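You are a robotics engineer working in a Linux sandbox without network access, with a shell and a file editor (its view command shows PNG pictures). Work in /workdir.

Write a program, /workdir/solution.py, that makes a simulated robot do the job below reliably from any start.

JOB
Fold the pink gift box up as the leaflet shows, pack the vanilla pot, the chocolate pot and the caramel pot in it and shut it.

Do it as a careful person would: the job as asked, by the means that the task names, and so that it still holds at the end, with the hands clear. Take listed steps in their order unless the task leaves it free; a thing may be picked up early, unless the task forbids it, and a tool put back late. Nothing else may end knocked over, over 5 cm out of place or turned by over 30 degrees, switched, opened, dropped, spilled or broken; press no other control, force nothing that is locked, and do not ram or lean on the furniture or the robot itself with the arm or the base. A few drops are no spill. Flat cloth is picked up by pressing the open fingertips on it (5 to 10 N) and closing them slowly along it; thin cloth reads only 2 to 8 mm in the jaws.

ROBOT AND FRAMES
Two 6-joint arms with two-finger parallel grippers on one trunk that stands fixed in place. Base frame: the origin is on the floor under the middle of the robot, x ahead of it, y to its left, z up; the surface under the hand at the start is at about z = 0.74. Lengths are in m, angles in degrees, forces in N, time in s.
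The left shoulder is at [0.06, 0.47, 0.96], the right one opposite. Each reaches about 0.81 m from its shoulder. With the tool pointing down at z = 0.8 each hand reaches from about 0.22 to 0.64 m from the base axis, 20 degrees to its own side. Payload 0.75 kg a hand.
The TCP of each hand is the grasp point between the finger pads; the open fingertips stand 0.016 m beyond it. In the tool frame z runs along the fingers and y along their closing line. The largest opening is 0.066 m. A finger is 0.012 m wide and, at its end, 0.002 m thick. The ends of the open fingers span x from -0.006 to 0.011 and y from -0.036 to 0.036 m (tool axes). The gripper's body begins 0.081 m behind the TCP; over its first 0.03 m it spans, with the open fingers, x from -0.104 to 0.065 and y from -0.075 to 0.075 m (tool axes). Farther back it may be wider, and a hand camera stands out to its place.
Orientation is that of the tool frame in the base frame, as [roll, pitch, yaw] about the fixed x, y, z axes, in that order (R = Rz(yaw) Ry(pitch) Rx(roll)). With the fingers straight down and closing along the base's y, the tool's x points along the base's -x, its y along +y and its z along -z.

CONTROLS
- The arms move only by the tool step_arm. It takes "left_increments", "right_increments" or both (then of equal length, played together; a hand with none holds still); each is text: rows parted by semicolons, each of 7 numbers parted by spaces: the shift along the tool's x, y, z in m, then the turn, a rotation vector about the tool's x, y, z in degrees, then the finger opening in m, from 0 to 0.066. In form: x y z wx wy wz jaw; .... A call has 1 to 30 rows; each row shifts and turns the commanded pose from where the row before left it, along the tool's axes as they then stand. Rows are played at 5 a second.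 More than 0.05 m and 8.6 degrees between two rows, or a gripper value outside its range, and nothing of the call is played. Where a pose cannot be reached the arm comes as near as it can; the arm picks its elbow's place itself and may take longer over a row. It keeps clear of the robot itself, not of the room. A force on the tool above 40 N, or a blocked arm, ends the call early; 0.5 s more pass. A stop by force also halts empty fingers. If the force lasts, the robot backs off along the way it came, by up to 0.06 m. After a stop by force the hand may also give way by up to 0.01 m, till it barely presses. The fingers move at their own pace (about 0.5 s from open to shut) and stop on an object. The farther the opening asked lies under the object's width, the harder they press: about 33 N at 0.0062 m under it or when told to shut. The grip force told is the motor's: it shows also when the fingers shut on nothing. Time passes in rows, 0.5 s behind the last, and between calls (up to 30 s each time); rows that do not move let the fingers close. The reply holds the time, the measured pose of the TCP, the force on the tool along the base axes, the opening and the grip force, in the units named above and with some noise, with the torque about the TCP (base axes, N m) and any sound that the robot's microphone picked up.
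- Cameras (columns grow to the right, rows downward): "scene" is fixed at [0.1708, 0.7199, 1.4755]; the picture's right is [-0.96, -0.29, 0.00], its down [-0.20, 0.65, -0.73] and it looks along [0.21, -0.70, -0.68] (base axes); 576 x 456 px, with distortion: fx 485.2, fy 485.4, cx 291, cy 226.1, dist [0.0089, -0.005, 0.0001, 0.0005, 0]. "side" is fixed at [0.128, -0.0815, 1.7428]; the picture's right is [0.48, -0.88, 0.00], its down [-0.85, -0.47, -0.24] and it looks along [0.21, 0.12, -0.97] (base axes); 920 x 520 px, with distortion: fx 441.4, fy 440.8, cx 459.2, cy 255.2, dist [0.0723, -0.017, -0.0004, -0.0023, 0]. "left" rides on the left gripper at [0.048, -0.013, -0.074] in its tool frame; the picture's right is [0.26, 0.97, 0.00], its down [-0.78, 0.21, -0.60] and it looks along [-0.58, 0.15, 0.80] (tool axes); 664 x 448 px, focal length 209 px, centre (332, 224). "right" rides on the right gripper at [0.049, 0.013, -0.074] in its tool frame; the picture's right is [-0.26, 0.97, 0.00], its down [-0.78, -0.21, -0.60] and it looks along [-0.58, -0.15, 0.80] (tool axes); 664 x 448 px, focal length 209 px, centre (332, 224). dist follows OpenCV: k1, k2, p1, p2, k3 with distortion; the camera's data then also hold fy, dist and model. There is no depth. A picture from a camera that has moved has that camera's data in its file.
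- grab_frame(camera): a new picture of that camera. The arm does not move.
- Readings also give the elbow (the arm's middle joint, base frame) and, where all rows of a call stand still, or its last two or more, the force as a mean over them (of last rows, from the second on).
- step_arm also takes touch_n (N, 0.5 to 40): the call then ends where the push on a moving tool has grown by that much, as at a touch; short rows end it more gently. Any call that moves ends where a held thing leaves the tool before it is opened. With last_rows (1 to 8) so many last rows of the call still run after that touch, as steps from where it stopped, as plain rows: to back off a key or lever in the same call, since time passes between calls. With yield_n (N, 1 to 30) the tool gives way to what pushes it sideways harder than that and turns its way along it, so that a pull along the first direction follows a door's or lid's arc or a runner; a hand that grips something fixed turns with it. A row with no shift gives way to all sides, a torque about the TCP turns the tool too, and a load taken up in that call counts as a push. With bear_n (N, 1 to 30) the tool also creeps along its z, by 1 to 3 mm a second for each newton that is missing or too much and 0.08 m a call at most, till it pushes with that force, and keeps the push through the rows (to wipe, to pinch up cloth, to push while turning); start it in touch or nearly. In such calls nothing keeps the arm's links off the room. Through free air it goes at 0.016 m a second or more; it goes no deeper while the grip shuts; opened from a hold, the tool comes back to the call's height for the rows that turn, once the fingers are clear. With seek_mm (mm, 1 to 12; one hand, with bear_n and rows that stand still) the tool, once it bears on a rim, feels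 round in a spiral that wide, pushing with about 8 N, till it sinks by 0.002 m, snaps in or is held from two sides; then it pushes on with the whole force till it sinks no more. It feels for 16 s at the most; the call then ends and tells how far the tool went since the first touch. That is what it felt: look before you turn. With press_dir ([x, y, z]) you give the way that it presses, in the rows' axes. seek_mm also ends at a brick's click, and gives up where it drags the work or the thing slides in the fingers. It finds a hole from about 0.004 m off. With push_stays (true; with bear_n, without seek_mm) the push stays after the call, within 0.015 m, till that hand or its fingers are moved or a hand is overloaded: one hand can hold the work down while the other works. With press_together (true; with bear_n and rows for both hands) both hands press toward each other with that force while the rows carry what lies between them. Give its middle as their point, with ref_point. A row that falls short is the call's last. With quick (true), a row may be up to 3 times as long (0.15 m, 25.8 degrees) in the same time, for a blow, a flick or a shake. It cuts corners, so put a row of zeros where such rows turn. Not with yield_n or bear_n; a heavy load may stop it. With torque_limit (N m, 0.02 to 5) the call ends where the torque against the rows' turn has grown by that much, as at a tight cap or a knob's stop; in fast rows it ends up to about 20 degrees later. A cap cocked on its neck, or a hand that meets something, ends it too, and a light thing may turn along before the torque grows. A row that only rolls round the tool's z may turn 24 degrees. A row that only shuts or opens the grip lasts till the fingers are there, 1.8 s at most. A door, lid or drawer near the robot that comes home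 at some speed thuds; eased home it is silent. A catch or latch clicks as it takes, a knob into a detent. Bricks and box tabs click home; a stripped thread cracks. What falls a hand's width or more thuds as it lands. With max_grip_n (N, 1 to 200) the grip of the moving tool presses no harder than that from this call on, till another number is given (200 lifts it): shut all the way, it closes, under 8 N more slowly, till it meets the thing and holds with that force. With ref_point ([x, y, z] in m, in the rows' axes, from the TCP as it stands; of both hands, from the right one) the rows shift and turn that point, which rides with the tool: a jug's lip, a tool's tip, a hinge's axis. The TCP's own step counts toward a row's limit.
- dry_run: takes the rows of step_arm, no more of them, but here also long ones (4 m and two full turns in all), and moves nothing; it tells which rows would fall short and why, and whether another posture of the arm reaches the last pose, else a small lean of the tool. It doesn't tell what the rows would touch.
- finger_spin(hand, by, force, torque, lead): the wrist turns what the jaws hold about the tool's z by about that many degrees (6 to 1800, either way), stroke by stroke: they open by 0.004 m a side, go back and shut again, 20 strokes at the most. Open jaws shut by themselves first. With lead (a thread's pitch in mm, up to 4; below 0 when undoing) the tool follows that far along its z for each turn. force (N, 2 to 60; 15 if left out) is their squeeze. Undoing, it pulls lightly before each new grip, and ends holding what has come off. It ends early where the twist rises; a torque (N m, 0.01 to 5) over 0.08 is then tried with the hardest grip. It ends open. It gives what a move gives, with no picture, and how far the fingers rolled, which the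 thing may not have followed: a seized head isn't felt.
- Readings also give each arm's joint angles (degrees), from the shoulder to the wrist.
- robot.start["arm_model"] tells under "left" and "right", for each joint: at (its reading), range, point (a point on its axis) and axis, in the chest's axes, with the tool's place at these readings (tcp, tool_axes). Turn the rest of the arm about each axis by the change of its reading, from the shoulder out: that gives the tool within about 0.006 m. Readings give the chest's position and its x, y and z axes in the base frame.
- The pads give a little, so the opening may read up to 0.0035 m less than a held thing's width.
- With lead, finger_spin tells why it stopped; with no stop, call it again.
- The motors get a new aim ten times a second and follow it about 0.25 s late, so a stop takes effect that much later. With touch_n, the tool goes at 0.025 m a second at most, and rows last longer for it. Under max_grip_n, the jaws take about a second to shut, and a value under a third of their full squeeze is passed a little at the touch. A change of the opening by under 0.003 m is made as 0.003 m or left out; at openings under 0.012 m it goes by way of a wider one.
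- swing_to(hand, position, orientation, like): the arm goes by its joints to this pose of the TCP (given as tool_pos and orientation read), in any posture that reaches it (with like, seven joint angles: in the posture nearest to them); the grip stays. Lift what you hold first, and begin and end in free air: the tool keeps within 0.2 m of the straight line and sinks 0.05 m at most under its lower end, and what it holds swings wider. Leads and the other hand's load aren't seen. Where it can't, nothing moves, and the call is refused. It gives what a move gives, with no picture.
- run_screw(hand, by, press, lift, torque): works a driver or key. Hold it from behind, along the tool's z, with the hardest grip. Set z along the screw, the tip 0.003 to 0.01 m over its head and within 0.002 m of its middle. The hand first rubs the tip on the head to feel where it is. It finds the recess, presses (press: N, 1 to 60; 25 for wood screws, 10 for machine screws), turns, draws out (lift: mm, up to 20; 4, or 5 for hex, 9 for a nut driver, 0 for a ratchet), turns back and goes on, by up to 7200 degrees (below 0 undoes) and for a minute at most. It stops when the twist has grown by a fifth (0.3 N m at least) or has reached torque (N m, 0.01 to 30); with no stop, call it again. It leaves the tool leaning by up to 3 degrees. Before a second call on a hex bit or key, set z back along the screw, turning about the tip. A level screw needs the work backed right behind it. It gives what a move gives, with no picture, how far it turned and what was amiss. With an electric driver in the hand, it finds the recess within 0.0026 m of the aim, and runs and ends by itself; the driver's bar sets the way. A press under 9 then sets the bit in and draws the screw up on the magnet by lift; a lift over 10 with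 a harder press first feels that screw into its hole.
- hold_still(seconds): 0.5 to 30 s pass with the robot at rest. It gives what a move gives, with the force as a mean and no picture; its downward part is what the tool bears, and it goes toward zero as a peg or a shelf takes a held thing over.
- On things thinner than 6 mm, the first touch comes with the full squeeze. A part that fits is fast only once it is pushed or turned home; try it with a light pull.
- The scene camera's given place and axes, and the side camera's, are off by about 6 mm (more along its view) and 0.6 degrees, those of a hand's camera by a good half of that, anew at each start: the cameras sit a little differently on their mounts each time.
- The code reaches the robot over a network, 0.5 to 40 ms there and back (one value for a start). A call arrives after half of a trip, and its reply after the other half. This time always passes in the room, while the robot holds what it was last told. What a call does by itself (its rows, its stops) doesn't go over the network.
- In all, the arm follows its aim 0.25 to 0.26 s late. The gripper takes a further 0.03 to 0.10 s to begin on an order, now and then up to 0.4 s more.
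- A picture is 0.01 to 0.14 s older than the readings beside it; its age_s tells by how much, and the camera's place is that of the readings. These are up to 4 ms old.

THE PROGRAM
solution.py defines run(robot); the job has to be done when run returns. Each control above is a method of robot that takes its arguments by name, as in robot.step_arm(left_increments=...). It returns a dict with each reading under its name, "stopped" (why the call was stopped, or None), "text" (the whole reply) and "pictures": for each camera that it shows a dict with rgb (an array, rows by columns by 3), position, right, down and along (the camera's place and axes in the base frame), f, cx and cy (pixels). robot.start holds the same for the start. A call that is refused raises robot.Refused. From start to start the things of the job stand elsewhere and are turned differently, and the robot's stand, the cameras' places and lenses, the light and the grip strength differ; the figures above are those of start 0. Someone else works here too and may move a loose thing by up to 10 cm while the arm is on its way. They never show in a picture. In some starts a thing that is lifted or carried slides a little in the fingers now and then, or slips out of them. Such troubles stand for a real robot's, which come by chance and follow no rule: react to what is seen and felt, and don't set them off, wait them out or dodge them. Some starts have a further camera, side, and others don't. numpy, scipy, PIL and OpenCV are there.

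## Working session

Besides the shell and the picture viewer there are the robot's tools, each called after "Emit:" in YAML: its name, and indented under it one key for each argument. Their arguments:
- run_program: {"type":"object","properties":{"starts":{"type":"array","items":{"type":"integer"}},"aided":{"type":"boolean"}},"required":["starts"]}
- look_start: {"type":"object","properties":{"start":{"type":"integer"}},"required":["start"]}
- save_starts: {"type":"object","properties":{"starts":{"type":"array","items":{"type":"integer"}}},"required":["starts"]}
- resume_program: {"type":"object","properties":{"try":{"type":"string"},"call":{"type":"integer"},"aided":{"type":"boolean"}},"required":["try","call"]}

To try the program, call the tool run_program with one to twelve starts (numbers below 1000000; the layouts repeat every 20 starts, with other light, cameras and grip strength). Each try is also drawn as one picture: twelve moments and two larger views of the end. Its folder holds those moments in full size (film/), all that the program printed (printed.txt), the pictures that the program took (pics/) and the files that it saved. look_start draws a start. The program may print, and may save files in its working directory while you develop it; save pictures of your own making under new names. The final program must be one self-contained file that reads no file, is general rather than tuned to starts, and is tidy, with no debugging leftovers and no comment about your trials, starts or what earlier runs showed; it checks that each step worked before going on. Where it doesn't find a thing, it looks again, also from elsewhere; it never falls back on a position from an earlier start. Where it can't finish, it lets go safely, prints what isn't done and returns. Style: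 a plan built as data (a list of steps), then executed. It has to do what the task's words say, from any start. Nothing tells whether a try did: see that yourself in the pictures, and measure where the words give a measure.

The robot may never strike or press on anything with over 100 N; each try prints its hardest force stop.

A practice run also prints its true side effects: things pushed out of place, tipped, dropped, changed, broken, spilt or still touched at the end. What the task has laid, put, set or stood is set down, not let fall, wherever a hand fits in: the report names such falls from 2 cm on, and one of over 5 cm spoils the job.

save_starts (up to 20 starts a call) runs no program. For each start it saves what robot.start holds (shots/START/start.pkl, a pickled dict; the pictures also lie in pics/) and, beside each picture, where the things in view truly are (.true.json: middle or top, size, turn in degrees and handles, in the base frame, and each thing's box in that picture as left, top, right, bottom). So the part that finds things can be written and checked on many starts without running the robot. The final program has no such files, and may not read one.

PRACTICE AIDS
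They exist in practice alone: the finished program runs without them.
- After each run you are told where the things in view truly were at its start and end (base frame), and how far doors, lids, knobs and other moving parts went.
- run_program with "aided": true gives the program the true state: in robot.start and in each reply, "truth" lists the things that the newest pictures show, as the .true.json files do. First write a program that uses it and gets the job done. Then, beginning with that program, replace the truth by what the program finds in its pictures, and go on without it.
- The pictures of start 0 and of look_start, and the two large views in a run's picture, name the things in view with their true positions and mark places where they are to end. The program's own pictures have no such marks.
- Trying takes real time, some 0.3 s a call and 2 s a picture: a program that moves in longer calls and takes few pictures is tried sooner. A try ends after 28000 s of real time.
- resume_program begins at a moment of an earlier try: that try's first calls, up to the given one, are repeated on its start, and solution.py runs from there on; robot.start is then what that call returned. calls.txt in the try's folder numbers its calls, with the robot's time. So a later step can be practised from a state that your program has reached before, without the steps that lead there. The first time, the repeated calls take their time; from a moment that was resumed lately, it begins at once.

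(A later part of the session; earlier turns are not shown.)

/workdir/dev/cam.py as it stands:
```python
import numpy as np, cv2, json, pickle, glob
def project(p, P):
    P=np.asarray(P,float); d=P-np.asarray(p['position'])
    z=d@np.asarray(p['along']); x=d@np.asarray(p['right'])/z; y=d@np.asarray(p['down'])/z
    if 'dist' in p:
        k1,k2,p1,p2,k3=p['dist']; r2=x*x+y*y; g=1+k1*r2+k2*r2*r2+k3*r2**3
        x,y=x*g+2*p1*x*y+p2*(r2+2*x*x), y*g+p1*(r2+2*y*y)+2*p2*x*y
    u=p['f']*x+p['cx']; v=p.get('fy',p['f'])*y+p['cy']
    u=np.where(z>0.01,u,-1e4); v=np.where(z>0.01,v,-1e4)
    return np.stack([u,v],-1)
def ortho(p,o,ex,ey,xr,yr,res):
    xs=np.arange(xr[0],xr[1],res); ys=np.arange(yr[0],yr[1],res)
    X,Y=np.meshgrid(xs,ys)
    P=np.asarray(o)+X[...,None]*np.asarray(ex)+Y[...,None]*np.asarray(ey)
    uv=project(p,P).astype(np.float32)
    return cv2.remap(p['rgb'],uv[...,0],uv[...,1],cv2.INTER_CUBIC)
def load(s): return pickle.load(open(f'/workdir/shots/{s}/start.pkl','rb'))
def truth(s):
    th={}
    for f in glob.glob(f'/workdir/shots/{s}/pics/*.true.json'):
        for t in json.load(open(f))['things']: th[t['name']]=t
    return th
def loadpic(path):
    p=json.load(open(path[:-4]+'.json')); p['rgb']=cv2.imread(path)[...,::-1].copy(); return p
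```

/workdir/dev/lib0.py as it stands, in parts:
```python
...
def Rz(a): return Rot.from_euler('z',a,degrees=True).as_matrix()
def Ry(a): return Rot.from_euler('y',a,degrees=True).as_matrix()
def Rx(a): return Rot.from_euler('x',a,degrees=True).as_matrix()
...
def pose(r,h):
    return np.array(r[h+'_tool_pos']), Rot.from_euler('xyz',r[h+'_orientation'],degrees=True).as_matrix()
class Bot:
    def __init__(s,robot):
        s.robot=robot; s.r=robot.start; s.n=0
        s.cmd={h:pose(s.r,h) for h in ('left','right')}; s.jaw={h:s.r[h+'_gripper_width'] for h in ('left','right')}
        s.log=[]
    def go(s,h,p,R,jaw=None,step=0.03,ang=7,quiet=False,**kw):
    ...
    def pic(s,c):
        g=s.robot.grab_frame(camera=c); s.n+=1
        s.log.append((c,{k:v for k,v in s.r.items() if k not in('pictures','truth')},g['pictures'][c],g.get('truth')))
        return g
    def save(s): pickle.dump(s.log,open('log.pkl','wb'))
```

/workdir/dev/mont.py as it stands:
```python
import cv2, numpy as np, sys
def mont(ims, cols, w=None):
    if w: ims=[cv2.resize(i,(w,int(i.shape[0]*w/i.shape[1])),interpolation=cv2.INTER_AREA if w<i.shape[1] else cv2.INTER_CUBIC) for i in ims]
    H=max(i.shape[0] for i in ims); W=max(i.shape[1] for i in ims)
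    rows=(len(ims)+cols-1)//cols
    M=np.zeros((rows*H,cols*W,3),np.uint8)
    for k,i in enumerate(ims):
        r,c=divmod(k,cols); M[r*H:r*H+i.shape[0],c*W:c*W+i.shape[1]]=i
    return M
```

View /workdir/dev/t.png

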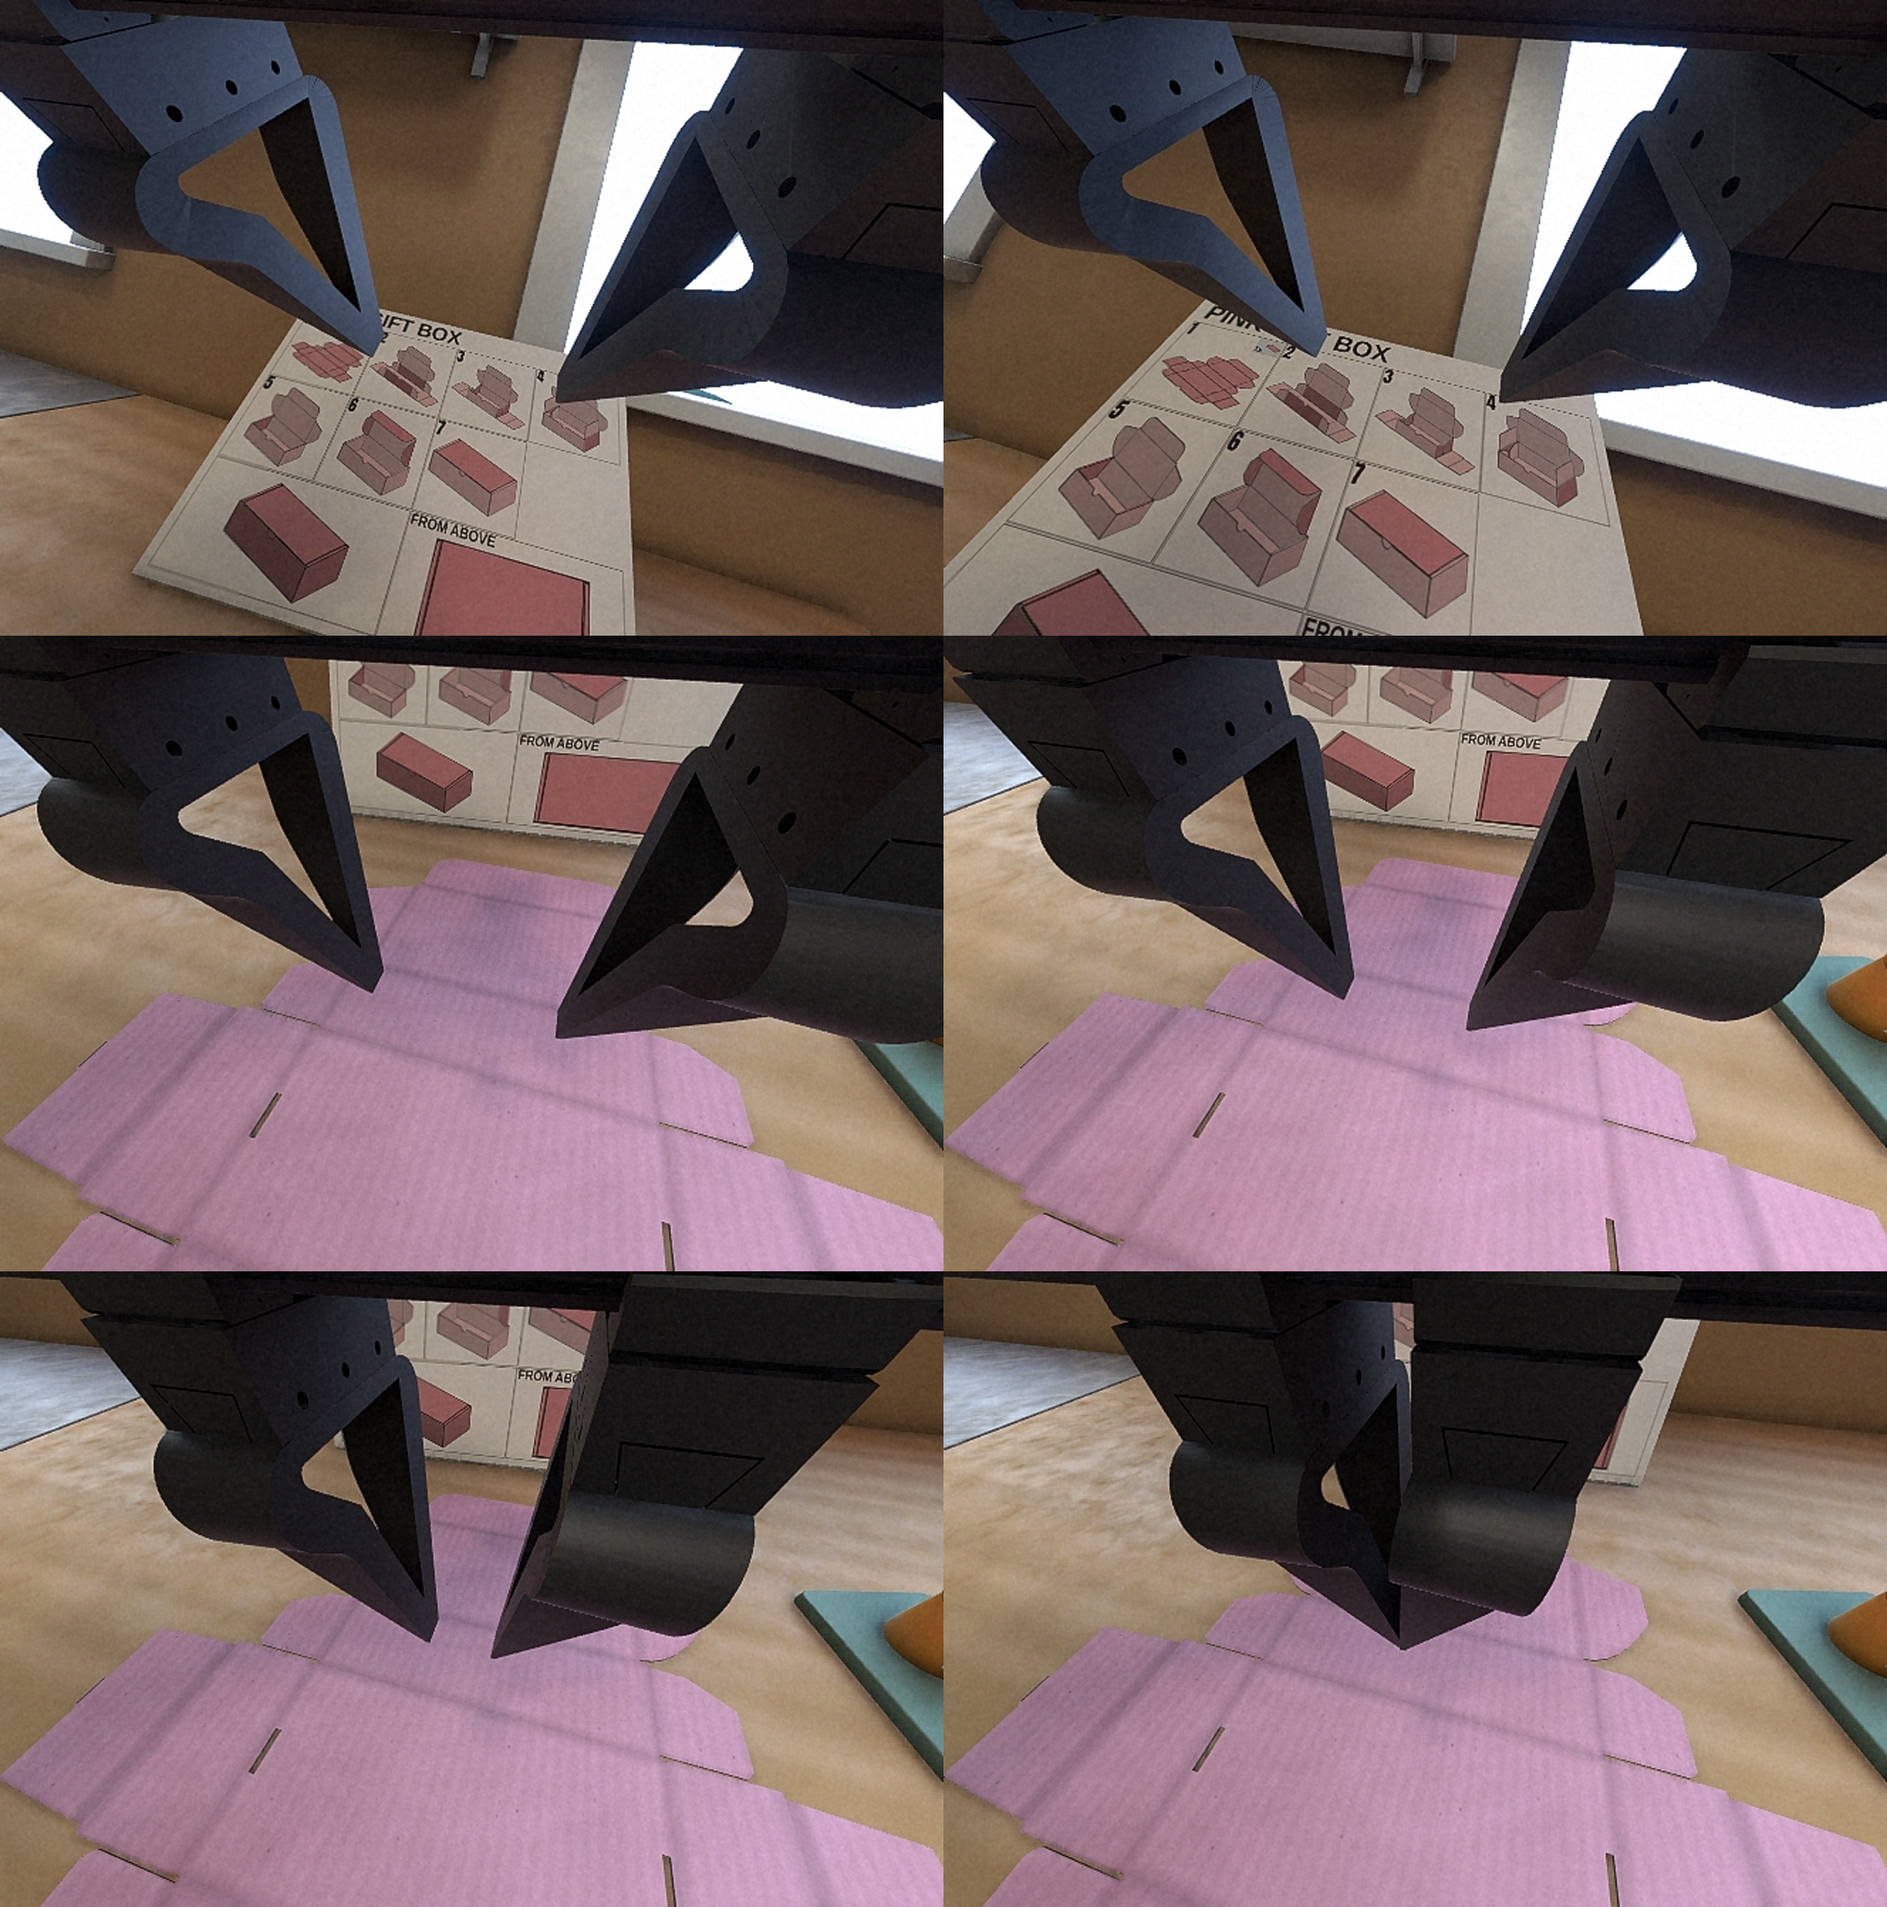

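View /workdir/dev/t2.png

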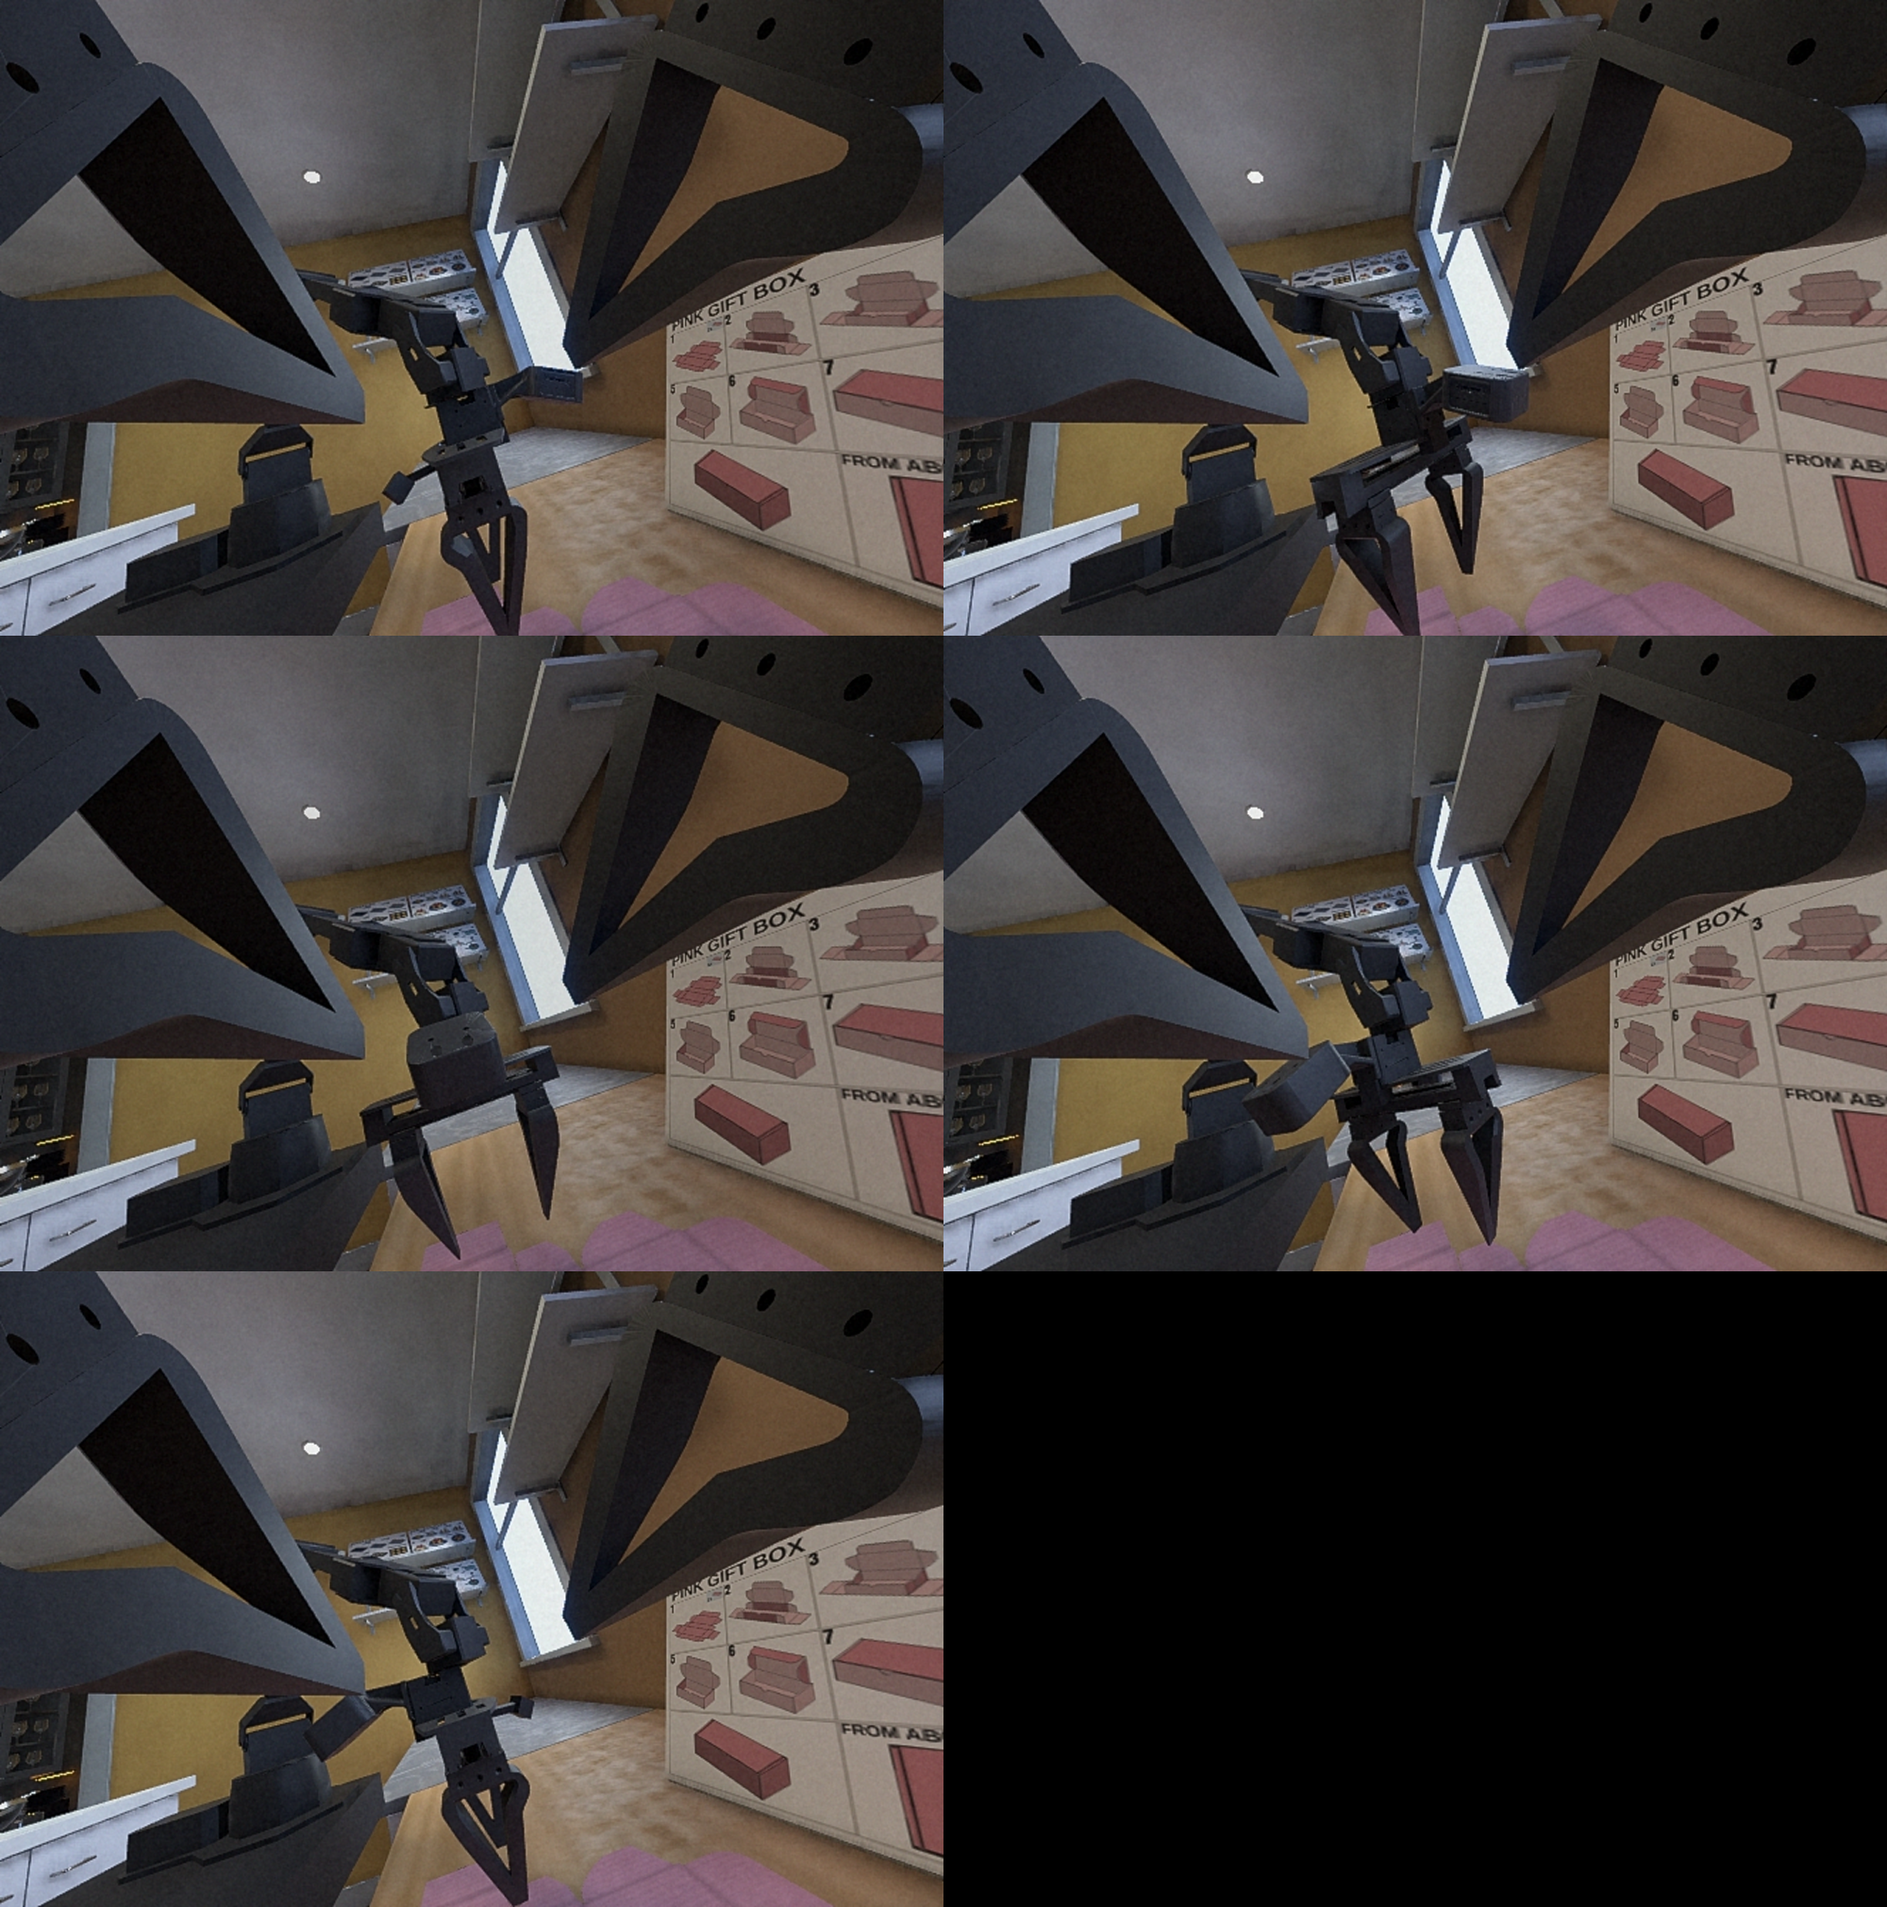

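```bash
cd /workdir/dev; python3 - <<'E'
from cam import *
from lib0 import *
from mont import mont
L=pickle.load(open('../runs/003_start0/log.pkl','rb'))
for l in L[2:6]+L[6:7]:
    p,R=pose(l[1],l[0]); c=l[2]
    print(l[1][l[0]+'_gripper_width'],(R.T@(c['position']-p)).round(4),[(R.T@c[k]).round(4) for k in('right','down','along')],c['f'])
def grid(im,x0,y0,x1,y1,k):
    a=np.clip((im[y0:y1,x0:x1,::-1]/255.)**0.6*255,0,255).astype(np.uint8)
    a=cv2.resize(a,None,fx=k,fy=k,interpolation=cv2.INTER_CUBIC)
    for x in range((x0+19)//20*20,x1,20):
        cv2.putText(a,str(x),(int((x-x0+.5)*k)-12,12),0,.4,(0,255,0))
        for y in range((y0+19)//20*20,y1,20): cv2.circle(a,(int((x-x0+.5)*k),int((y-y0+.5)*k)),1,(0,255,0))
    for y in range((y0+19)//20*20,y1,20): cv2.putText(a,str(y),(0,int((y-y0+.5)*k)+4),0,.4,(0,255,0))
    return a
cv2.imwrite('t.png',mont([grid(L[2][2]['rgb'],0,150,664,448,2.8),grid(L[4][2]['rgb'],0,150,664,448,2.8)],1))
E
```

```text
0.066 [ 0.0492 -0.0128 -0.0737] [array([ 0.2565,  0.9666, -0.0013]), array([-0.7742,  0.2047, -0.5988]), array([-0.5785,  0.1546,  0.801 ])] 209.4
0.044 [ 0.0494 -0.0126 -0.0736] [array([ 0.2554,  0.9668, -0.001 ]), array([-0.7748,  0.2041, -0.5983]), array([-0.5782,  0.1537,  0.8013])] 209.4
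0.0219 [ 0.0495 -0.0128 -0.0737] [array([ 0.2566,  0.9665, -0.0017]), array([-0.7744,  0.2046, -0.5987]), array([-0.5783,  0.155 ,  0.801 ])] 209.4
0.0 [ 0.0498 -0.0125 -0.0734] [array([ 0.2557,  0.9668, -0.0014]), array([-0.7749,  0.2041, -0.5983]), array([-0.5781,  0.1542,  0.8013])] 209.4
0.066 [ 0.0491  0.0133 -0.0736] [array([-2.540e-01,  9.673e-01, -4.000e-04]), array([-0.7748, -0.2037, -0.5986]), array([-0.5791, -0.1516,  0.8011])] 209.4
```

View /workdir/dev/t.png

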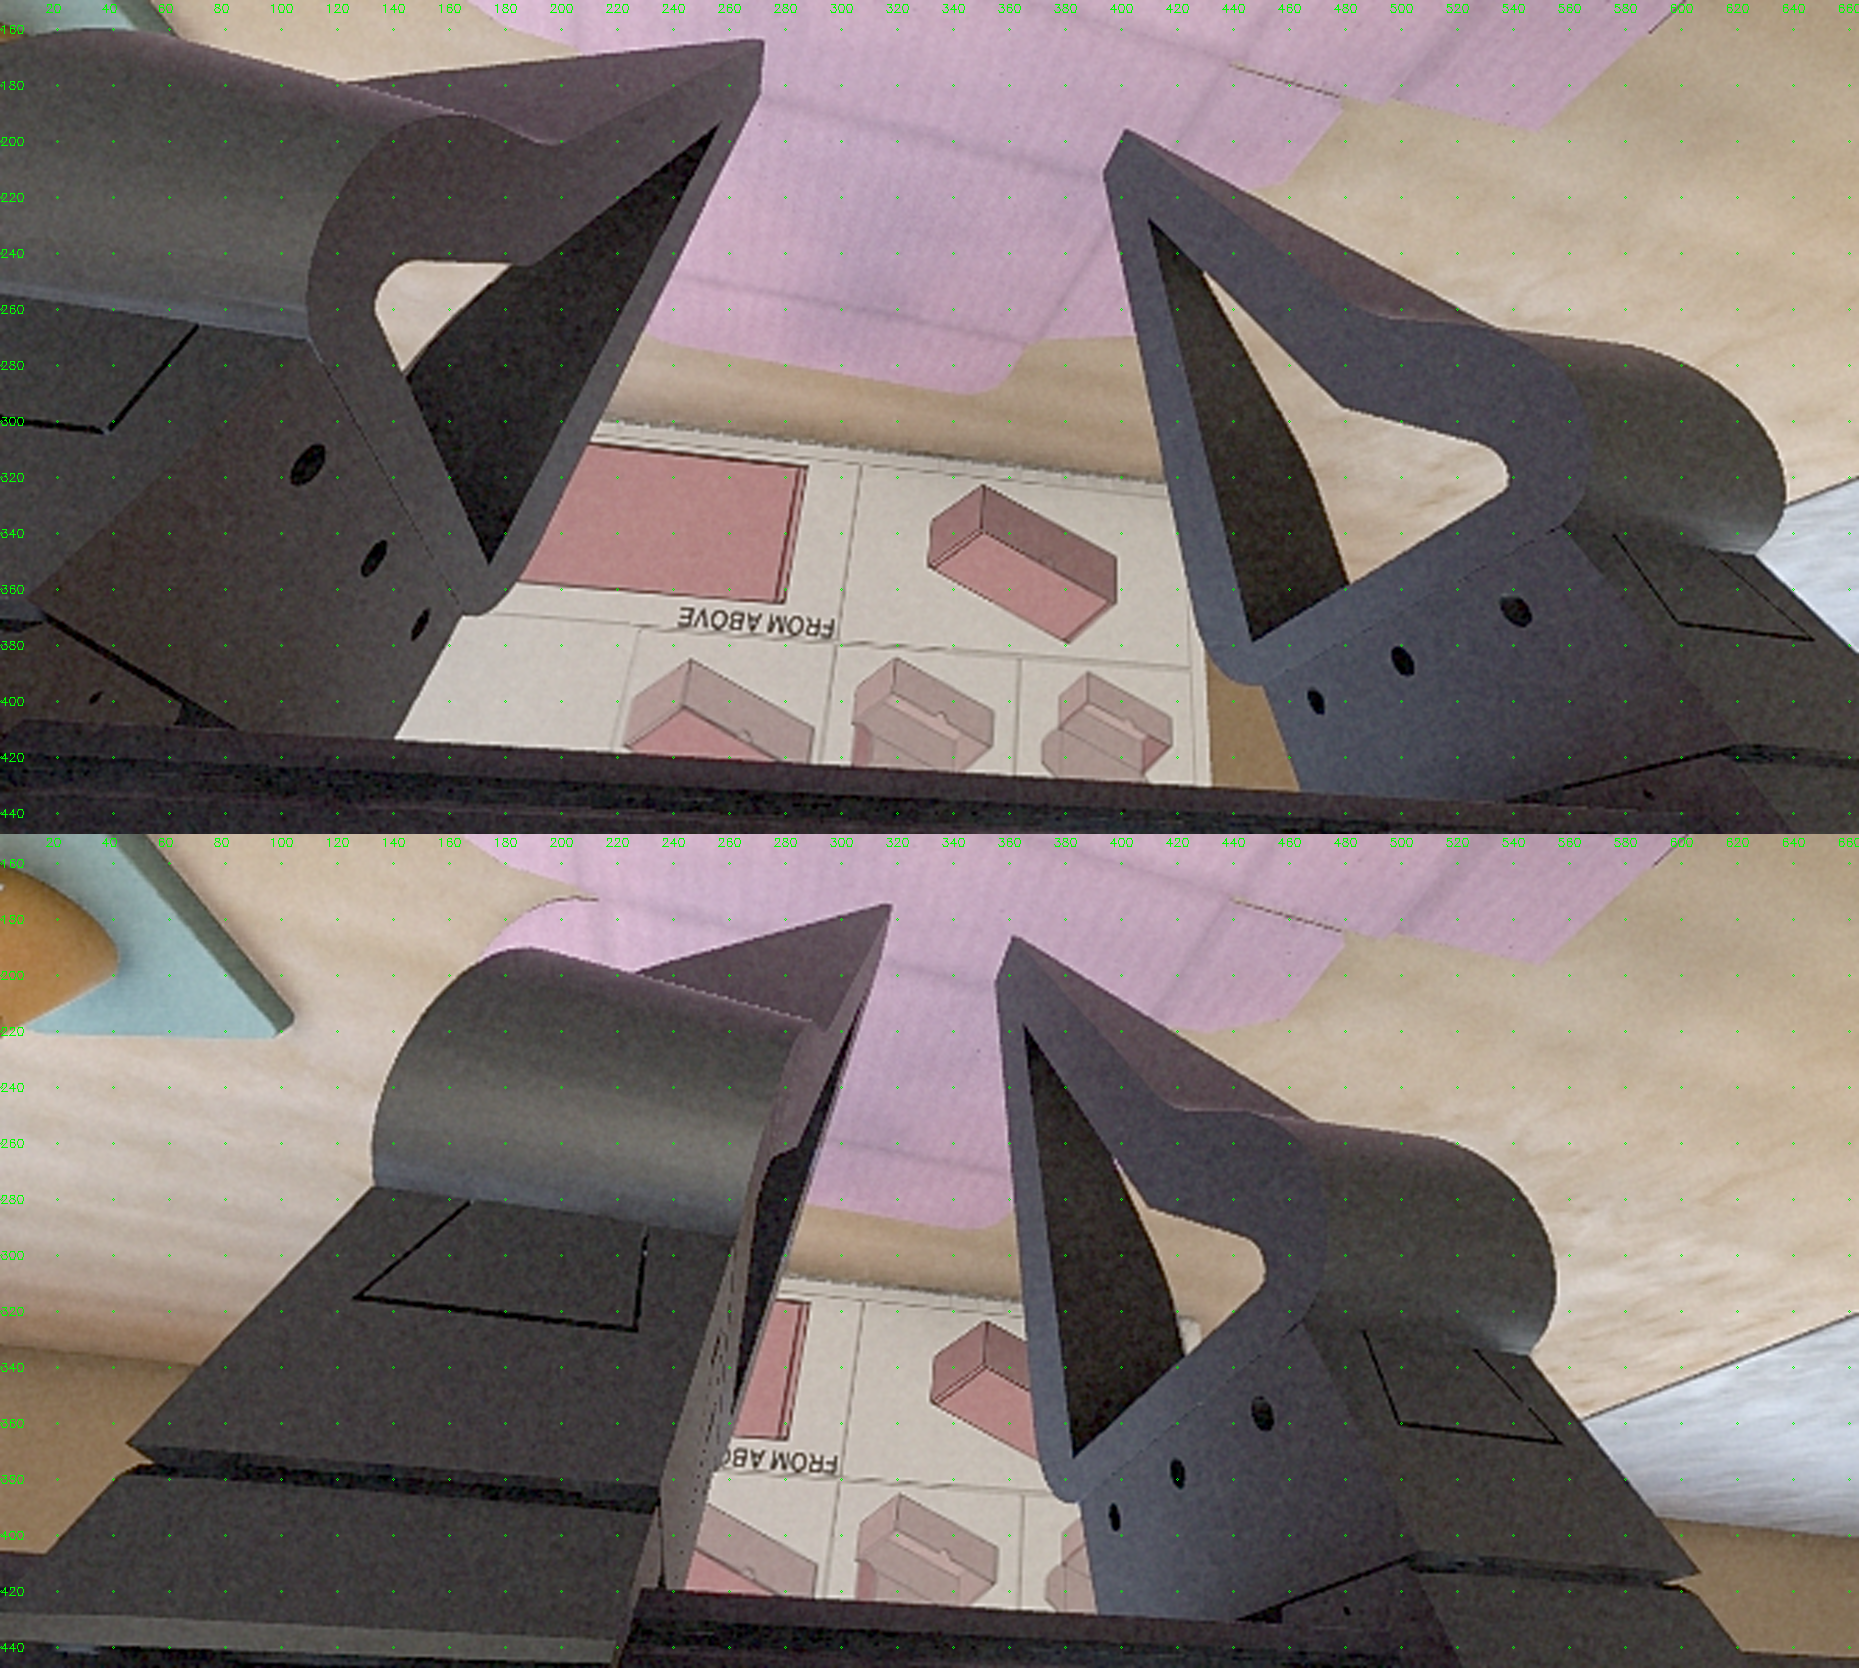

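```bash
cd /workdir/dev; python3 - <<'E'
import numpy as np
C=np.array([0.0494,-0.0127,-0.0737]); r=np.array([.2562,.9666,-.0013]); d=np.array([-.7745,.2045,-.5986]); a=np.array([-.5783,.1544,.8011])
def ray(px,py,second):
    x=px/2.8-.5; y=(py-(834 if second else 0))/2.8+150-.5
    return a+r*(x-332+.5)/209.4+d*(y-224+.5)/209.4
def tri(p1,p2,side):
    # finger point at jaw 66 and 22; returns with y relative to nominal jaw/2
    A=[];b=[]
    for p,sec,j in ((p1,0,.033),(p2,1,.011)):
        v=ray(*p,sec); v/=np.linalg.norm(v); P=np.eye(3)-np.outer(v,v); A.append(P); b.append(P@(C-[0,side*j,0]))
    X,res,*_=np.linalg.lstsq(np.vstack(A),np.concatenate(b),rcond=None); return (X*1000).round(1),np.sqrt(res)*1000
for n,p1,p2,s in [('tip near +y',(1127,129),(1014,936),1),('tip far +y',(1103,176),(995,984),1),('tip near -y',(763,40),(891,905),-1),
 ('hole tip',(1149,218),(1024,1024),1),('hole base',(1253,642),(1074,1457),1),('hole kink',(1343,405),(1148,1205),1),('outer kink',(1385,316),(1180,1108),1),('base corner near',(1563,527),(1302,1323),1),
 ('base corner outer',(1757,555),(1530,1353),1),('base far',(1265,686),(1082,1499),1),('bulge',(1590,460),(1326,1255),1),('bulge outer',(1785,495),(1556,1285),1),('far edge end',(1197,630),(1037,1440),1),('carriage',(1735,744),(1412,1552),1),
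 ('kink -y',(553,143),(826,1033),-1),('base corner -y',(308,339),(733,1235),-1),('far outer mid',(1292,400),(1150,1230),1)]:
    print(n,*tri(p1,p2,s))
E
```

```text
tip near +y [ 7.4  3.2 21.4] [0.09679036]
tip far +y [-2.7  2.9 20.5] [0.13528692]
tip near -y [ 7.1  2.7 22.1] [0.05598707]
hole tip [1.2 4.8 3. ] [0.02935361]
hole base [-18.3  10.5 -49.8] [0.04543103]
hole kink [  9.7   8.7 -37.7] [0.0427464]
outer kink [ 19.7   7.8 -34.6] [0.03610374]
base corner near [ 18.3  10.5 -53.4] [0.05514894]
base corner outer [ 18.3  29.7 -53.2] [0.08414247]
base far [-20.1  11.5 -53.1] [0.27699665]
bulge [ 23.   10.4 -51.1] [0.30997544]
bulge outer [ 23.1  29.5 -50.8] [0.20551842]
far edge end [-27.6  10.4 -45.5] [0.5333172]
carriage [ 18.1  10.2 -65.3] [0.02926878]
kink -y [ 18.5  -2.7 -32.9] [0.04223796]
base corner -y [ 17.7  -5.2 -53. ] [0.07063834]
far outer mid [ -6.4  21.3 -25.6] [1.91816081]
```

```bash
cd /workdir/dev; python3 - <<'E'
from cam import *
import collections
acc=collections.defaultdict(list)
def add(th):
    b=th['pink gift box']
    if 'pink gift box lid' not in th: return
    c=np.array(b['centre'][:2]); v=np.array(th['pink gift box lid']['centre'][:2])-c; v/=np.linalg.norm(v); u=np.array([v[1],-v[0]])
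    for n,t in th.items():
        if 'pink' not in n: continue
        for k in ('centre','pivot','top'):
            if k in t: q=np.array(t[k][:2])-c; acc[n,k].append([q@u,q@v])
        if 'handles' in t: q=np.array(t['handles'][0][:2])-c; acc[n,'h'].append([q@u,q@v])
for s in range(20): add(truth(s))
L=pickle.load(open('../runs/003_start0/log.pkl','rb'))
th={}
for l in L:
    tt=l[3]; 
    for t in (tt['things'] if isinstance(tt,dict) else tt): th[t['name']]=t
add(th)
for k,v in sorted(acc.items()): print(k,len(v),(np.mean(v,0)*1000).round(1))
for n,t in th.items():
    if 'shut_open' in t: print(n,t['shut_open'])
    else: print(t)
print(type(tt), [len(l[3]) for l in L])
E
```

```text
('pink gift box', 'centre') 19 [0. 0.]
('pink gift box back wall', 'centre') 19 [ 0.1 78.9]
('pink gift box back wall', 'pivot') 19 [ 0.1 51. ]
('pink gift box front wall', 'centre') 19 [  0.3 -78.9]
('pink gift box front wall', 'pivot') 19 [  0.2 -51.2]
('pink gift box inside', 'top') 19 [0.1 3.9]
('pink gift box left back ear', 'centre') 12 [-125.6   77.3]
('pink gift box left back ear', 'h') 12 [-142.4   73.2]
('pink gift box left back ear', 'pivot') 12 [-103.4   79.2]
('pink gift box left front ear', 'centre') 9 [-125.5  -77.6]
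('pink gift box left front ear', 'h') 9 [-142.1  -73.8]
('pink gift box left front ear', 'pivot') 9 [-103.3  -79.9]
('pink gift box left inner wall', 'centre') 2 [-193.5   -0.3]
('pink gift box left inner wall', 'h') 2 [-2.139e+02 -1.000e-01]
('pink gift box left inner wall', 'pivot') 2 [-166.1   -0.2]
('pink gift box left lid wing', 'centre') 3 [-118.   157.8]
('pink gift box left lid wing', 'h') 3 [-137.3  168.2]
('pink gift box left lid wing', 'pivot') 3 [-97.  155.8]
('pink gift box left outer wall', 'centre') 16 [-133.9   -0.3]
('pink gift box left outer wall', 'pivot') 16 [-105.6   -0.3]
('pink gift box left wall top', 'centre') 4 [-164.1   -0.4]
('pink gift box left wall top', 'pivot') 4 [-161.1    0. ]
('pink gift box lid', 'centre') 19 [  0.  156.8]
('pink gift box lid', 'pivot') 19 [-1.000e-01  1.069e+02]
('pink gift box right back ear', 'centre') 19 [125.7  77.3]
('pink gift box right back ear', 'h') 19 [142.6  73.5]
('pink gift box right back ear', 'pivot') 19 [103.5  79.3]
('pink gift box right front ear', 'centre') 16 [125.8 -77.4]
('pink gift box right front ear', 'h') 16 [142.7 -73.5]
('pink gift box right front ear', 'pivot') 16 [103.5 -79.6]
('pink gift box right inner wall', 'centre') 15 [1.941e+02 1.000e-01]
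('pink gift box right inner wall', 'h') 15 [2.14e+02 2.00e-01]
('pink gift box right inner wall', 'pivot') 15 [1.668e+02 1.000e-01]
('pink gift box right lid wing', 'centre') 12 [118.2 158.2]
('pink gift box right lid wing', 'h') 12 [137.5 168.6]
('pink gift box right lid wing', 'pivot') 12 [ 97.5 156.2]
('pink gift box right outer wall', 'centre') 19 [ 1.341e+02 -1.000e-01]
('pink gift box right outer wall', 'pivot') 19 [106.   0.]
('pink gift box right wall top', 'centre') 17 [164.5   0. ]
('pink gift box right wall top', 'pivot') 17 [161.9   0.2]
('pink gift box tuck flap', 'centre') 1 [  0.6 232.1]
('pink gift box tuck flap', 'h') 1 [2.000e-01 2.491e+02]
('pink gift box tuck flap', 'pivot') 1 [1.00e-01 2.06e+02]
{'name': 'pink gift box', 'centre': [0.31, 0.139, 0.741], 'size': [0.211, 0.102, 0.002], 'yaw': -91.0, 'tilt': 0, 'foot_top_z': [0.74, 0.742]}
{'name': 'vanilla pot', 'centre': [0.292, -0.182, 0.771], 'size': [0.049, 0.049, 0.043], 'yaw': -89.0, 'tilt': 0, 'foot_top_z': [0.75, 0.793]}
{'name': 'pink gift box inside', 'top': [0.314, 0.139, 0.742], 'size': [0.172, 0.076], 'yaw': -91.0}
{'name': 'chocolate pot', 'centre': [0.379, -0.161, 0.771], 'size': [0.049, 0.049, 0.043], 'yaw': -77.0, 'tilt': 0, 'foot_top_z': [0.75, 0.793]}
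{'name': 'caramel pot', 'centre': [0.467, -0.141, 0.771], 'size': [0.049, 0.049, 0.043], 'yaw': -65.0, 'tilt': 0, 'foot_top_z': [0.75, 0.793]}
pink gift box lid [90.0, 0.0]
pink gift box tuck flap [90.0, 0.0]
pink gift box back wall [90.0, 0.0]
pink gift box left lid wing [90.0, 0.0]
pink gift box right lid wing [90.0, 0.0]
{'name': 'box leaflet', 'centre': [0.731, 0.174, 0.873], 'size': [0.42, 0.193, 0.265], 'yaw': -87.0, 'tilt': 0, 'foot_top_z': [0.74, 1.005]}
pink gift box left back ear [90.0, 0.0]
pink gift box right back ear [90.0, 0.0]
{'name': 'pot board', 'centre': [0.379, -0.161, 0.745], 'size': [0.1, 0.28, 0.01], 'yaw': -77.0, 'tilt': 0, 'foot_top_z': [0.74, 0.75]}
pink gift box left outer wall [90.0, 0.0]
pink gift box right outer wall [90.0, 0.0]
pink gift box right inner wall [90.0, 0.0]
pink gift box right wall top [90.0, 0.0]
pink gift box front wall [90.0, 0.0]
pink gift box left wall top [90.0, 0.0]
pink gift box left front ear [90.0, 0.0]
pink gift box left inner wall [90.0, 0.0]
<class 'list'> [16, 16, 16, 16, 16, 16, 16, 16, 16, 16, 16]
```

```bash
cd /workdir/dev; cat > box0.py <<'E'
import numpy as np, cv2
from scipy.spatial.transform import Rotation as Rot
from cam import project
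# right half outline of flat blank (mm)
HALF=[(0,-97),(5,-98.5),(9,-102),(10,-107),(103.5,-107),(103.5,-105.5),(126,-105.5),(152,-92),(152,-55),(149,-52.7),(105.7,-52.7),(105.7,-52),(161.6,-52),(161.6,-49),(166.6,-49),(221,-46),(221,-9),(223,-8),(223,8),(221,9),(221,46),(166.6,49),(161.6,49),(161.6,52),(105.7,52),(105.7,52.7),(149,52.7),(152,55),(152,92),(126,105.5),(103.5,105.5),(103.5,107),(97.5,107),(110,111),(125,121),(138,136),(147,153),(147,185),(97.5,204),(97.5,206),(95,206),(95,238),(92,247),(86,254),(76,257),(0,257)]
def outline():
    H=np.array(HALF,float); return np.vstack([H,(H[-2:0:-1])*[-1,1]])/1000
def samples(P,step=0.003,minlen=0.008):
    pts=[];nr=[]
    for a,b in zip(P,np.roll(P,-1,0)):
        L=np.linalg.norm(b-a)
        if L<minlen: continue
        m=(a+b)/2
        if 51.5<abs(m[1])*1000<53.5 and 105<abs(m[0])*1000<150: continue
        n=max(1,int(L/step)); t=(b-a)/L
        for s in (np.arange(n)+.5)/n: pts.append(a+s*(b-a)); nr.append([t[1],-t[0]])
    return np.c_[np.array(pts),np.zeros(len(pts))],np.c_[np.array(nr),np.zeros(len(pts))]
def feat(rgb):
    f=cv2.GaussianBlur(rgb.astype(np.float32),(0,0),0.7)+8
    m=np.log(f[...,0]*f[...,2]/f[...,1]**2)
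    return m,f.mean(2)
def samp(im,uv): return cv2.remap(im,uv[...,0].astype(np.float32),uv[...,1].astype(np.float32),cv2.INTER_LINEAR,borderMode=cv2.BORDER_CONSTANT,borderValue=np.nan)
def moved(p,x):
    R=Rot.from_rotvec(x[3:]).as_matrix(); q=dict(p); q['position']=p['position']+x[:3]
    for k in('right','down','along'): q[k]=R@p[k]
    return q
def fitcam(p,o,B,ranges=(30,20,12,6,4,3,3)):
    P,N=samples(outline()); P=o+P@B.T; N=N@B.T
    m,lum=feat(p['rgb']); x=np.zeros(6)
    for rg in ranges:
        q=moved(p,x); uv=project(q,P); T=np.cross(N,B[:,2]); t=project(q,P+T*1e-3)-uv; t/=np.linalg.norm(t,axis=1)[:,None]+1e-9
        n=np.c_[t[:,1],-t[:,0]]; n*=np.sign(((project(q,P+N*1e-3)-uv)*n).sum(1))[:,None]
        s=np.arange(-rg-3,rg+3.01,.5); pr=samp(m,uv[:,None]+s[None,:,None]*n[:,None]); pl=samp(lum,uv[:,None]+s[None,:,None]*n[:,None])
        g=pr[:,:-6]-pr[:,6:]; g[~(np.minimum(pl[:,:-6],pl[:,6:])>75)]=0; g=np.nan_to_num(g); sc=s[3:-3]
        k=np.clip(g.argmax(1),3,g.shape[1]-4); i=np.arange(len(k)); ok=g[i,k]>0.2
        W=np.stack([np.maximum(g[i,k+j]-0.5*g[i,k],0) for j in range(-3,4)],1); d=(W*np.stack([sc[k+j] for j in range(-3,4)],1)).sum(1)/(W.sum(1)+1e-9)
        J=np.stack([((project(moved(p,x+e*1e-5),P)-uv)*n).sum(1)/1e-5 for e in np.eye(6)],1)
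        dx=np.zeros(6); Pi=np.diag(1/np.r_[[.02]*3,[.1]*3]**2)
        for it in range(8):
            r=d-J@dx; w=ok/(1+(r/max(.7,rg/4))**2)
            dx=np.linalg.solve(J.T@(J*w[:,None])+Pi,J.T@(w*d)-Pi@x)
        x+=dx
    r=d-J@dx
    return x,ok.sum(),np.median(abs(r[ok])) if ok.any() else 9
def frame(c,yaw):
    a=np.radians(yaw); u=np.array([np.cos(a),np.sin(a),0]); v=np.array([-u[1],u[0],0]); return np.array(c,float),np.c_[u,v,[0,0,1]]
E
cd ..; cat > solution.py <<'E'
import sys,os,time
sys.path.insert(0,'/workdir/dev')
from lib0 import *
def run(robot):
    b=Bot(robot)
    for p,R in [([.36,.15,.90],Ry(25)@D),([.44,.15,.88],Ry(25)@D),([.30,.15,.88],Ry(25)@D),([.30,.26,.86],Ry(25)@D),([.42,.26,.86],Ry(20)@D),([.5,.2,.86],Ry(20)@D),
                ([.33,.15,.82],D),([.33,.15,.82],Rz(-45)@D),([.33,.15,.82],Rz(-90)@D),([.33,.15,.82],Rz(-90)@Ry(-30)@D),([.33,.05,.82],Rz(-90)@D),([.33,.15,.82],Rz(45)@D),([.33,.15,.82],Rz(90)@D),([.33,.15,.82],Ry(-20)@D),([.33,.15,.82],D),([.33,.35,.95],D)]:
        b.go('left',p,R); b.go('left',p,R); b.pic('left')
    for p,R in [([.33,-.05,.88],D),([.33,.0,.84],D),([.33,.05,.82],Rx(20)@D),([.33,.1,.82],Rx(35)@D),([.33,.1,.82],Rx(35)@Rz(45)@D),([.33,.1,.82],Rx(35)@Rz(90)@D),([.33,.0,.82],Rz(90)@D),([.33,.1,.82],Rx(35)@D)]:
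        b.go('right',p,R); b.go('right',p,R); b.pic('right')
    b.save()
E
```

```text
(no output)
```

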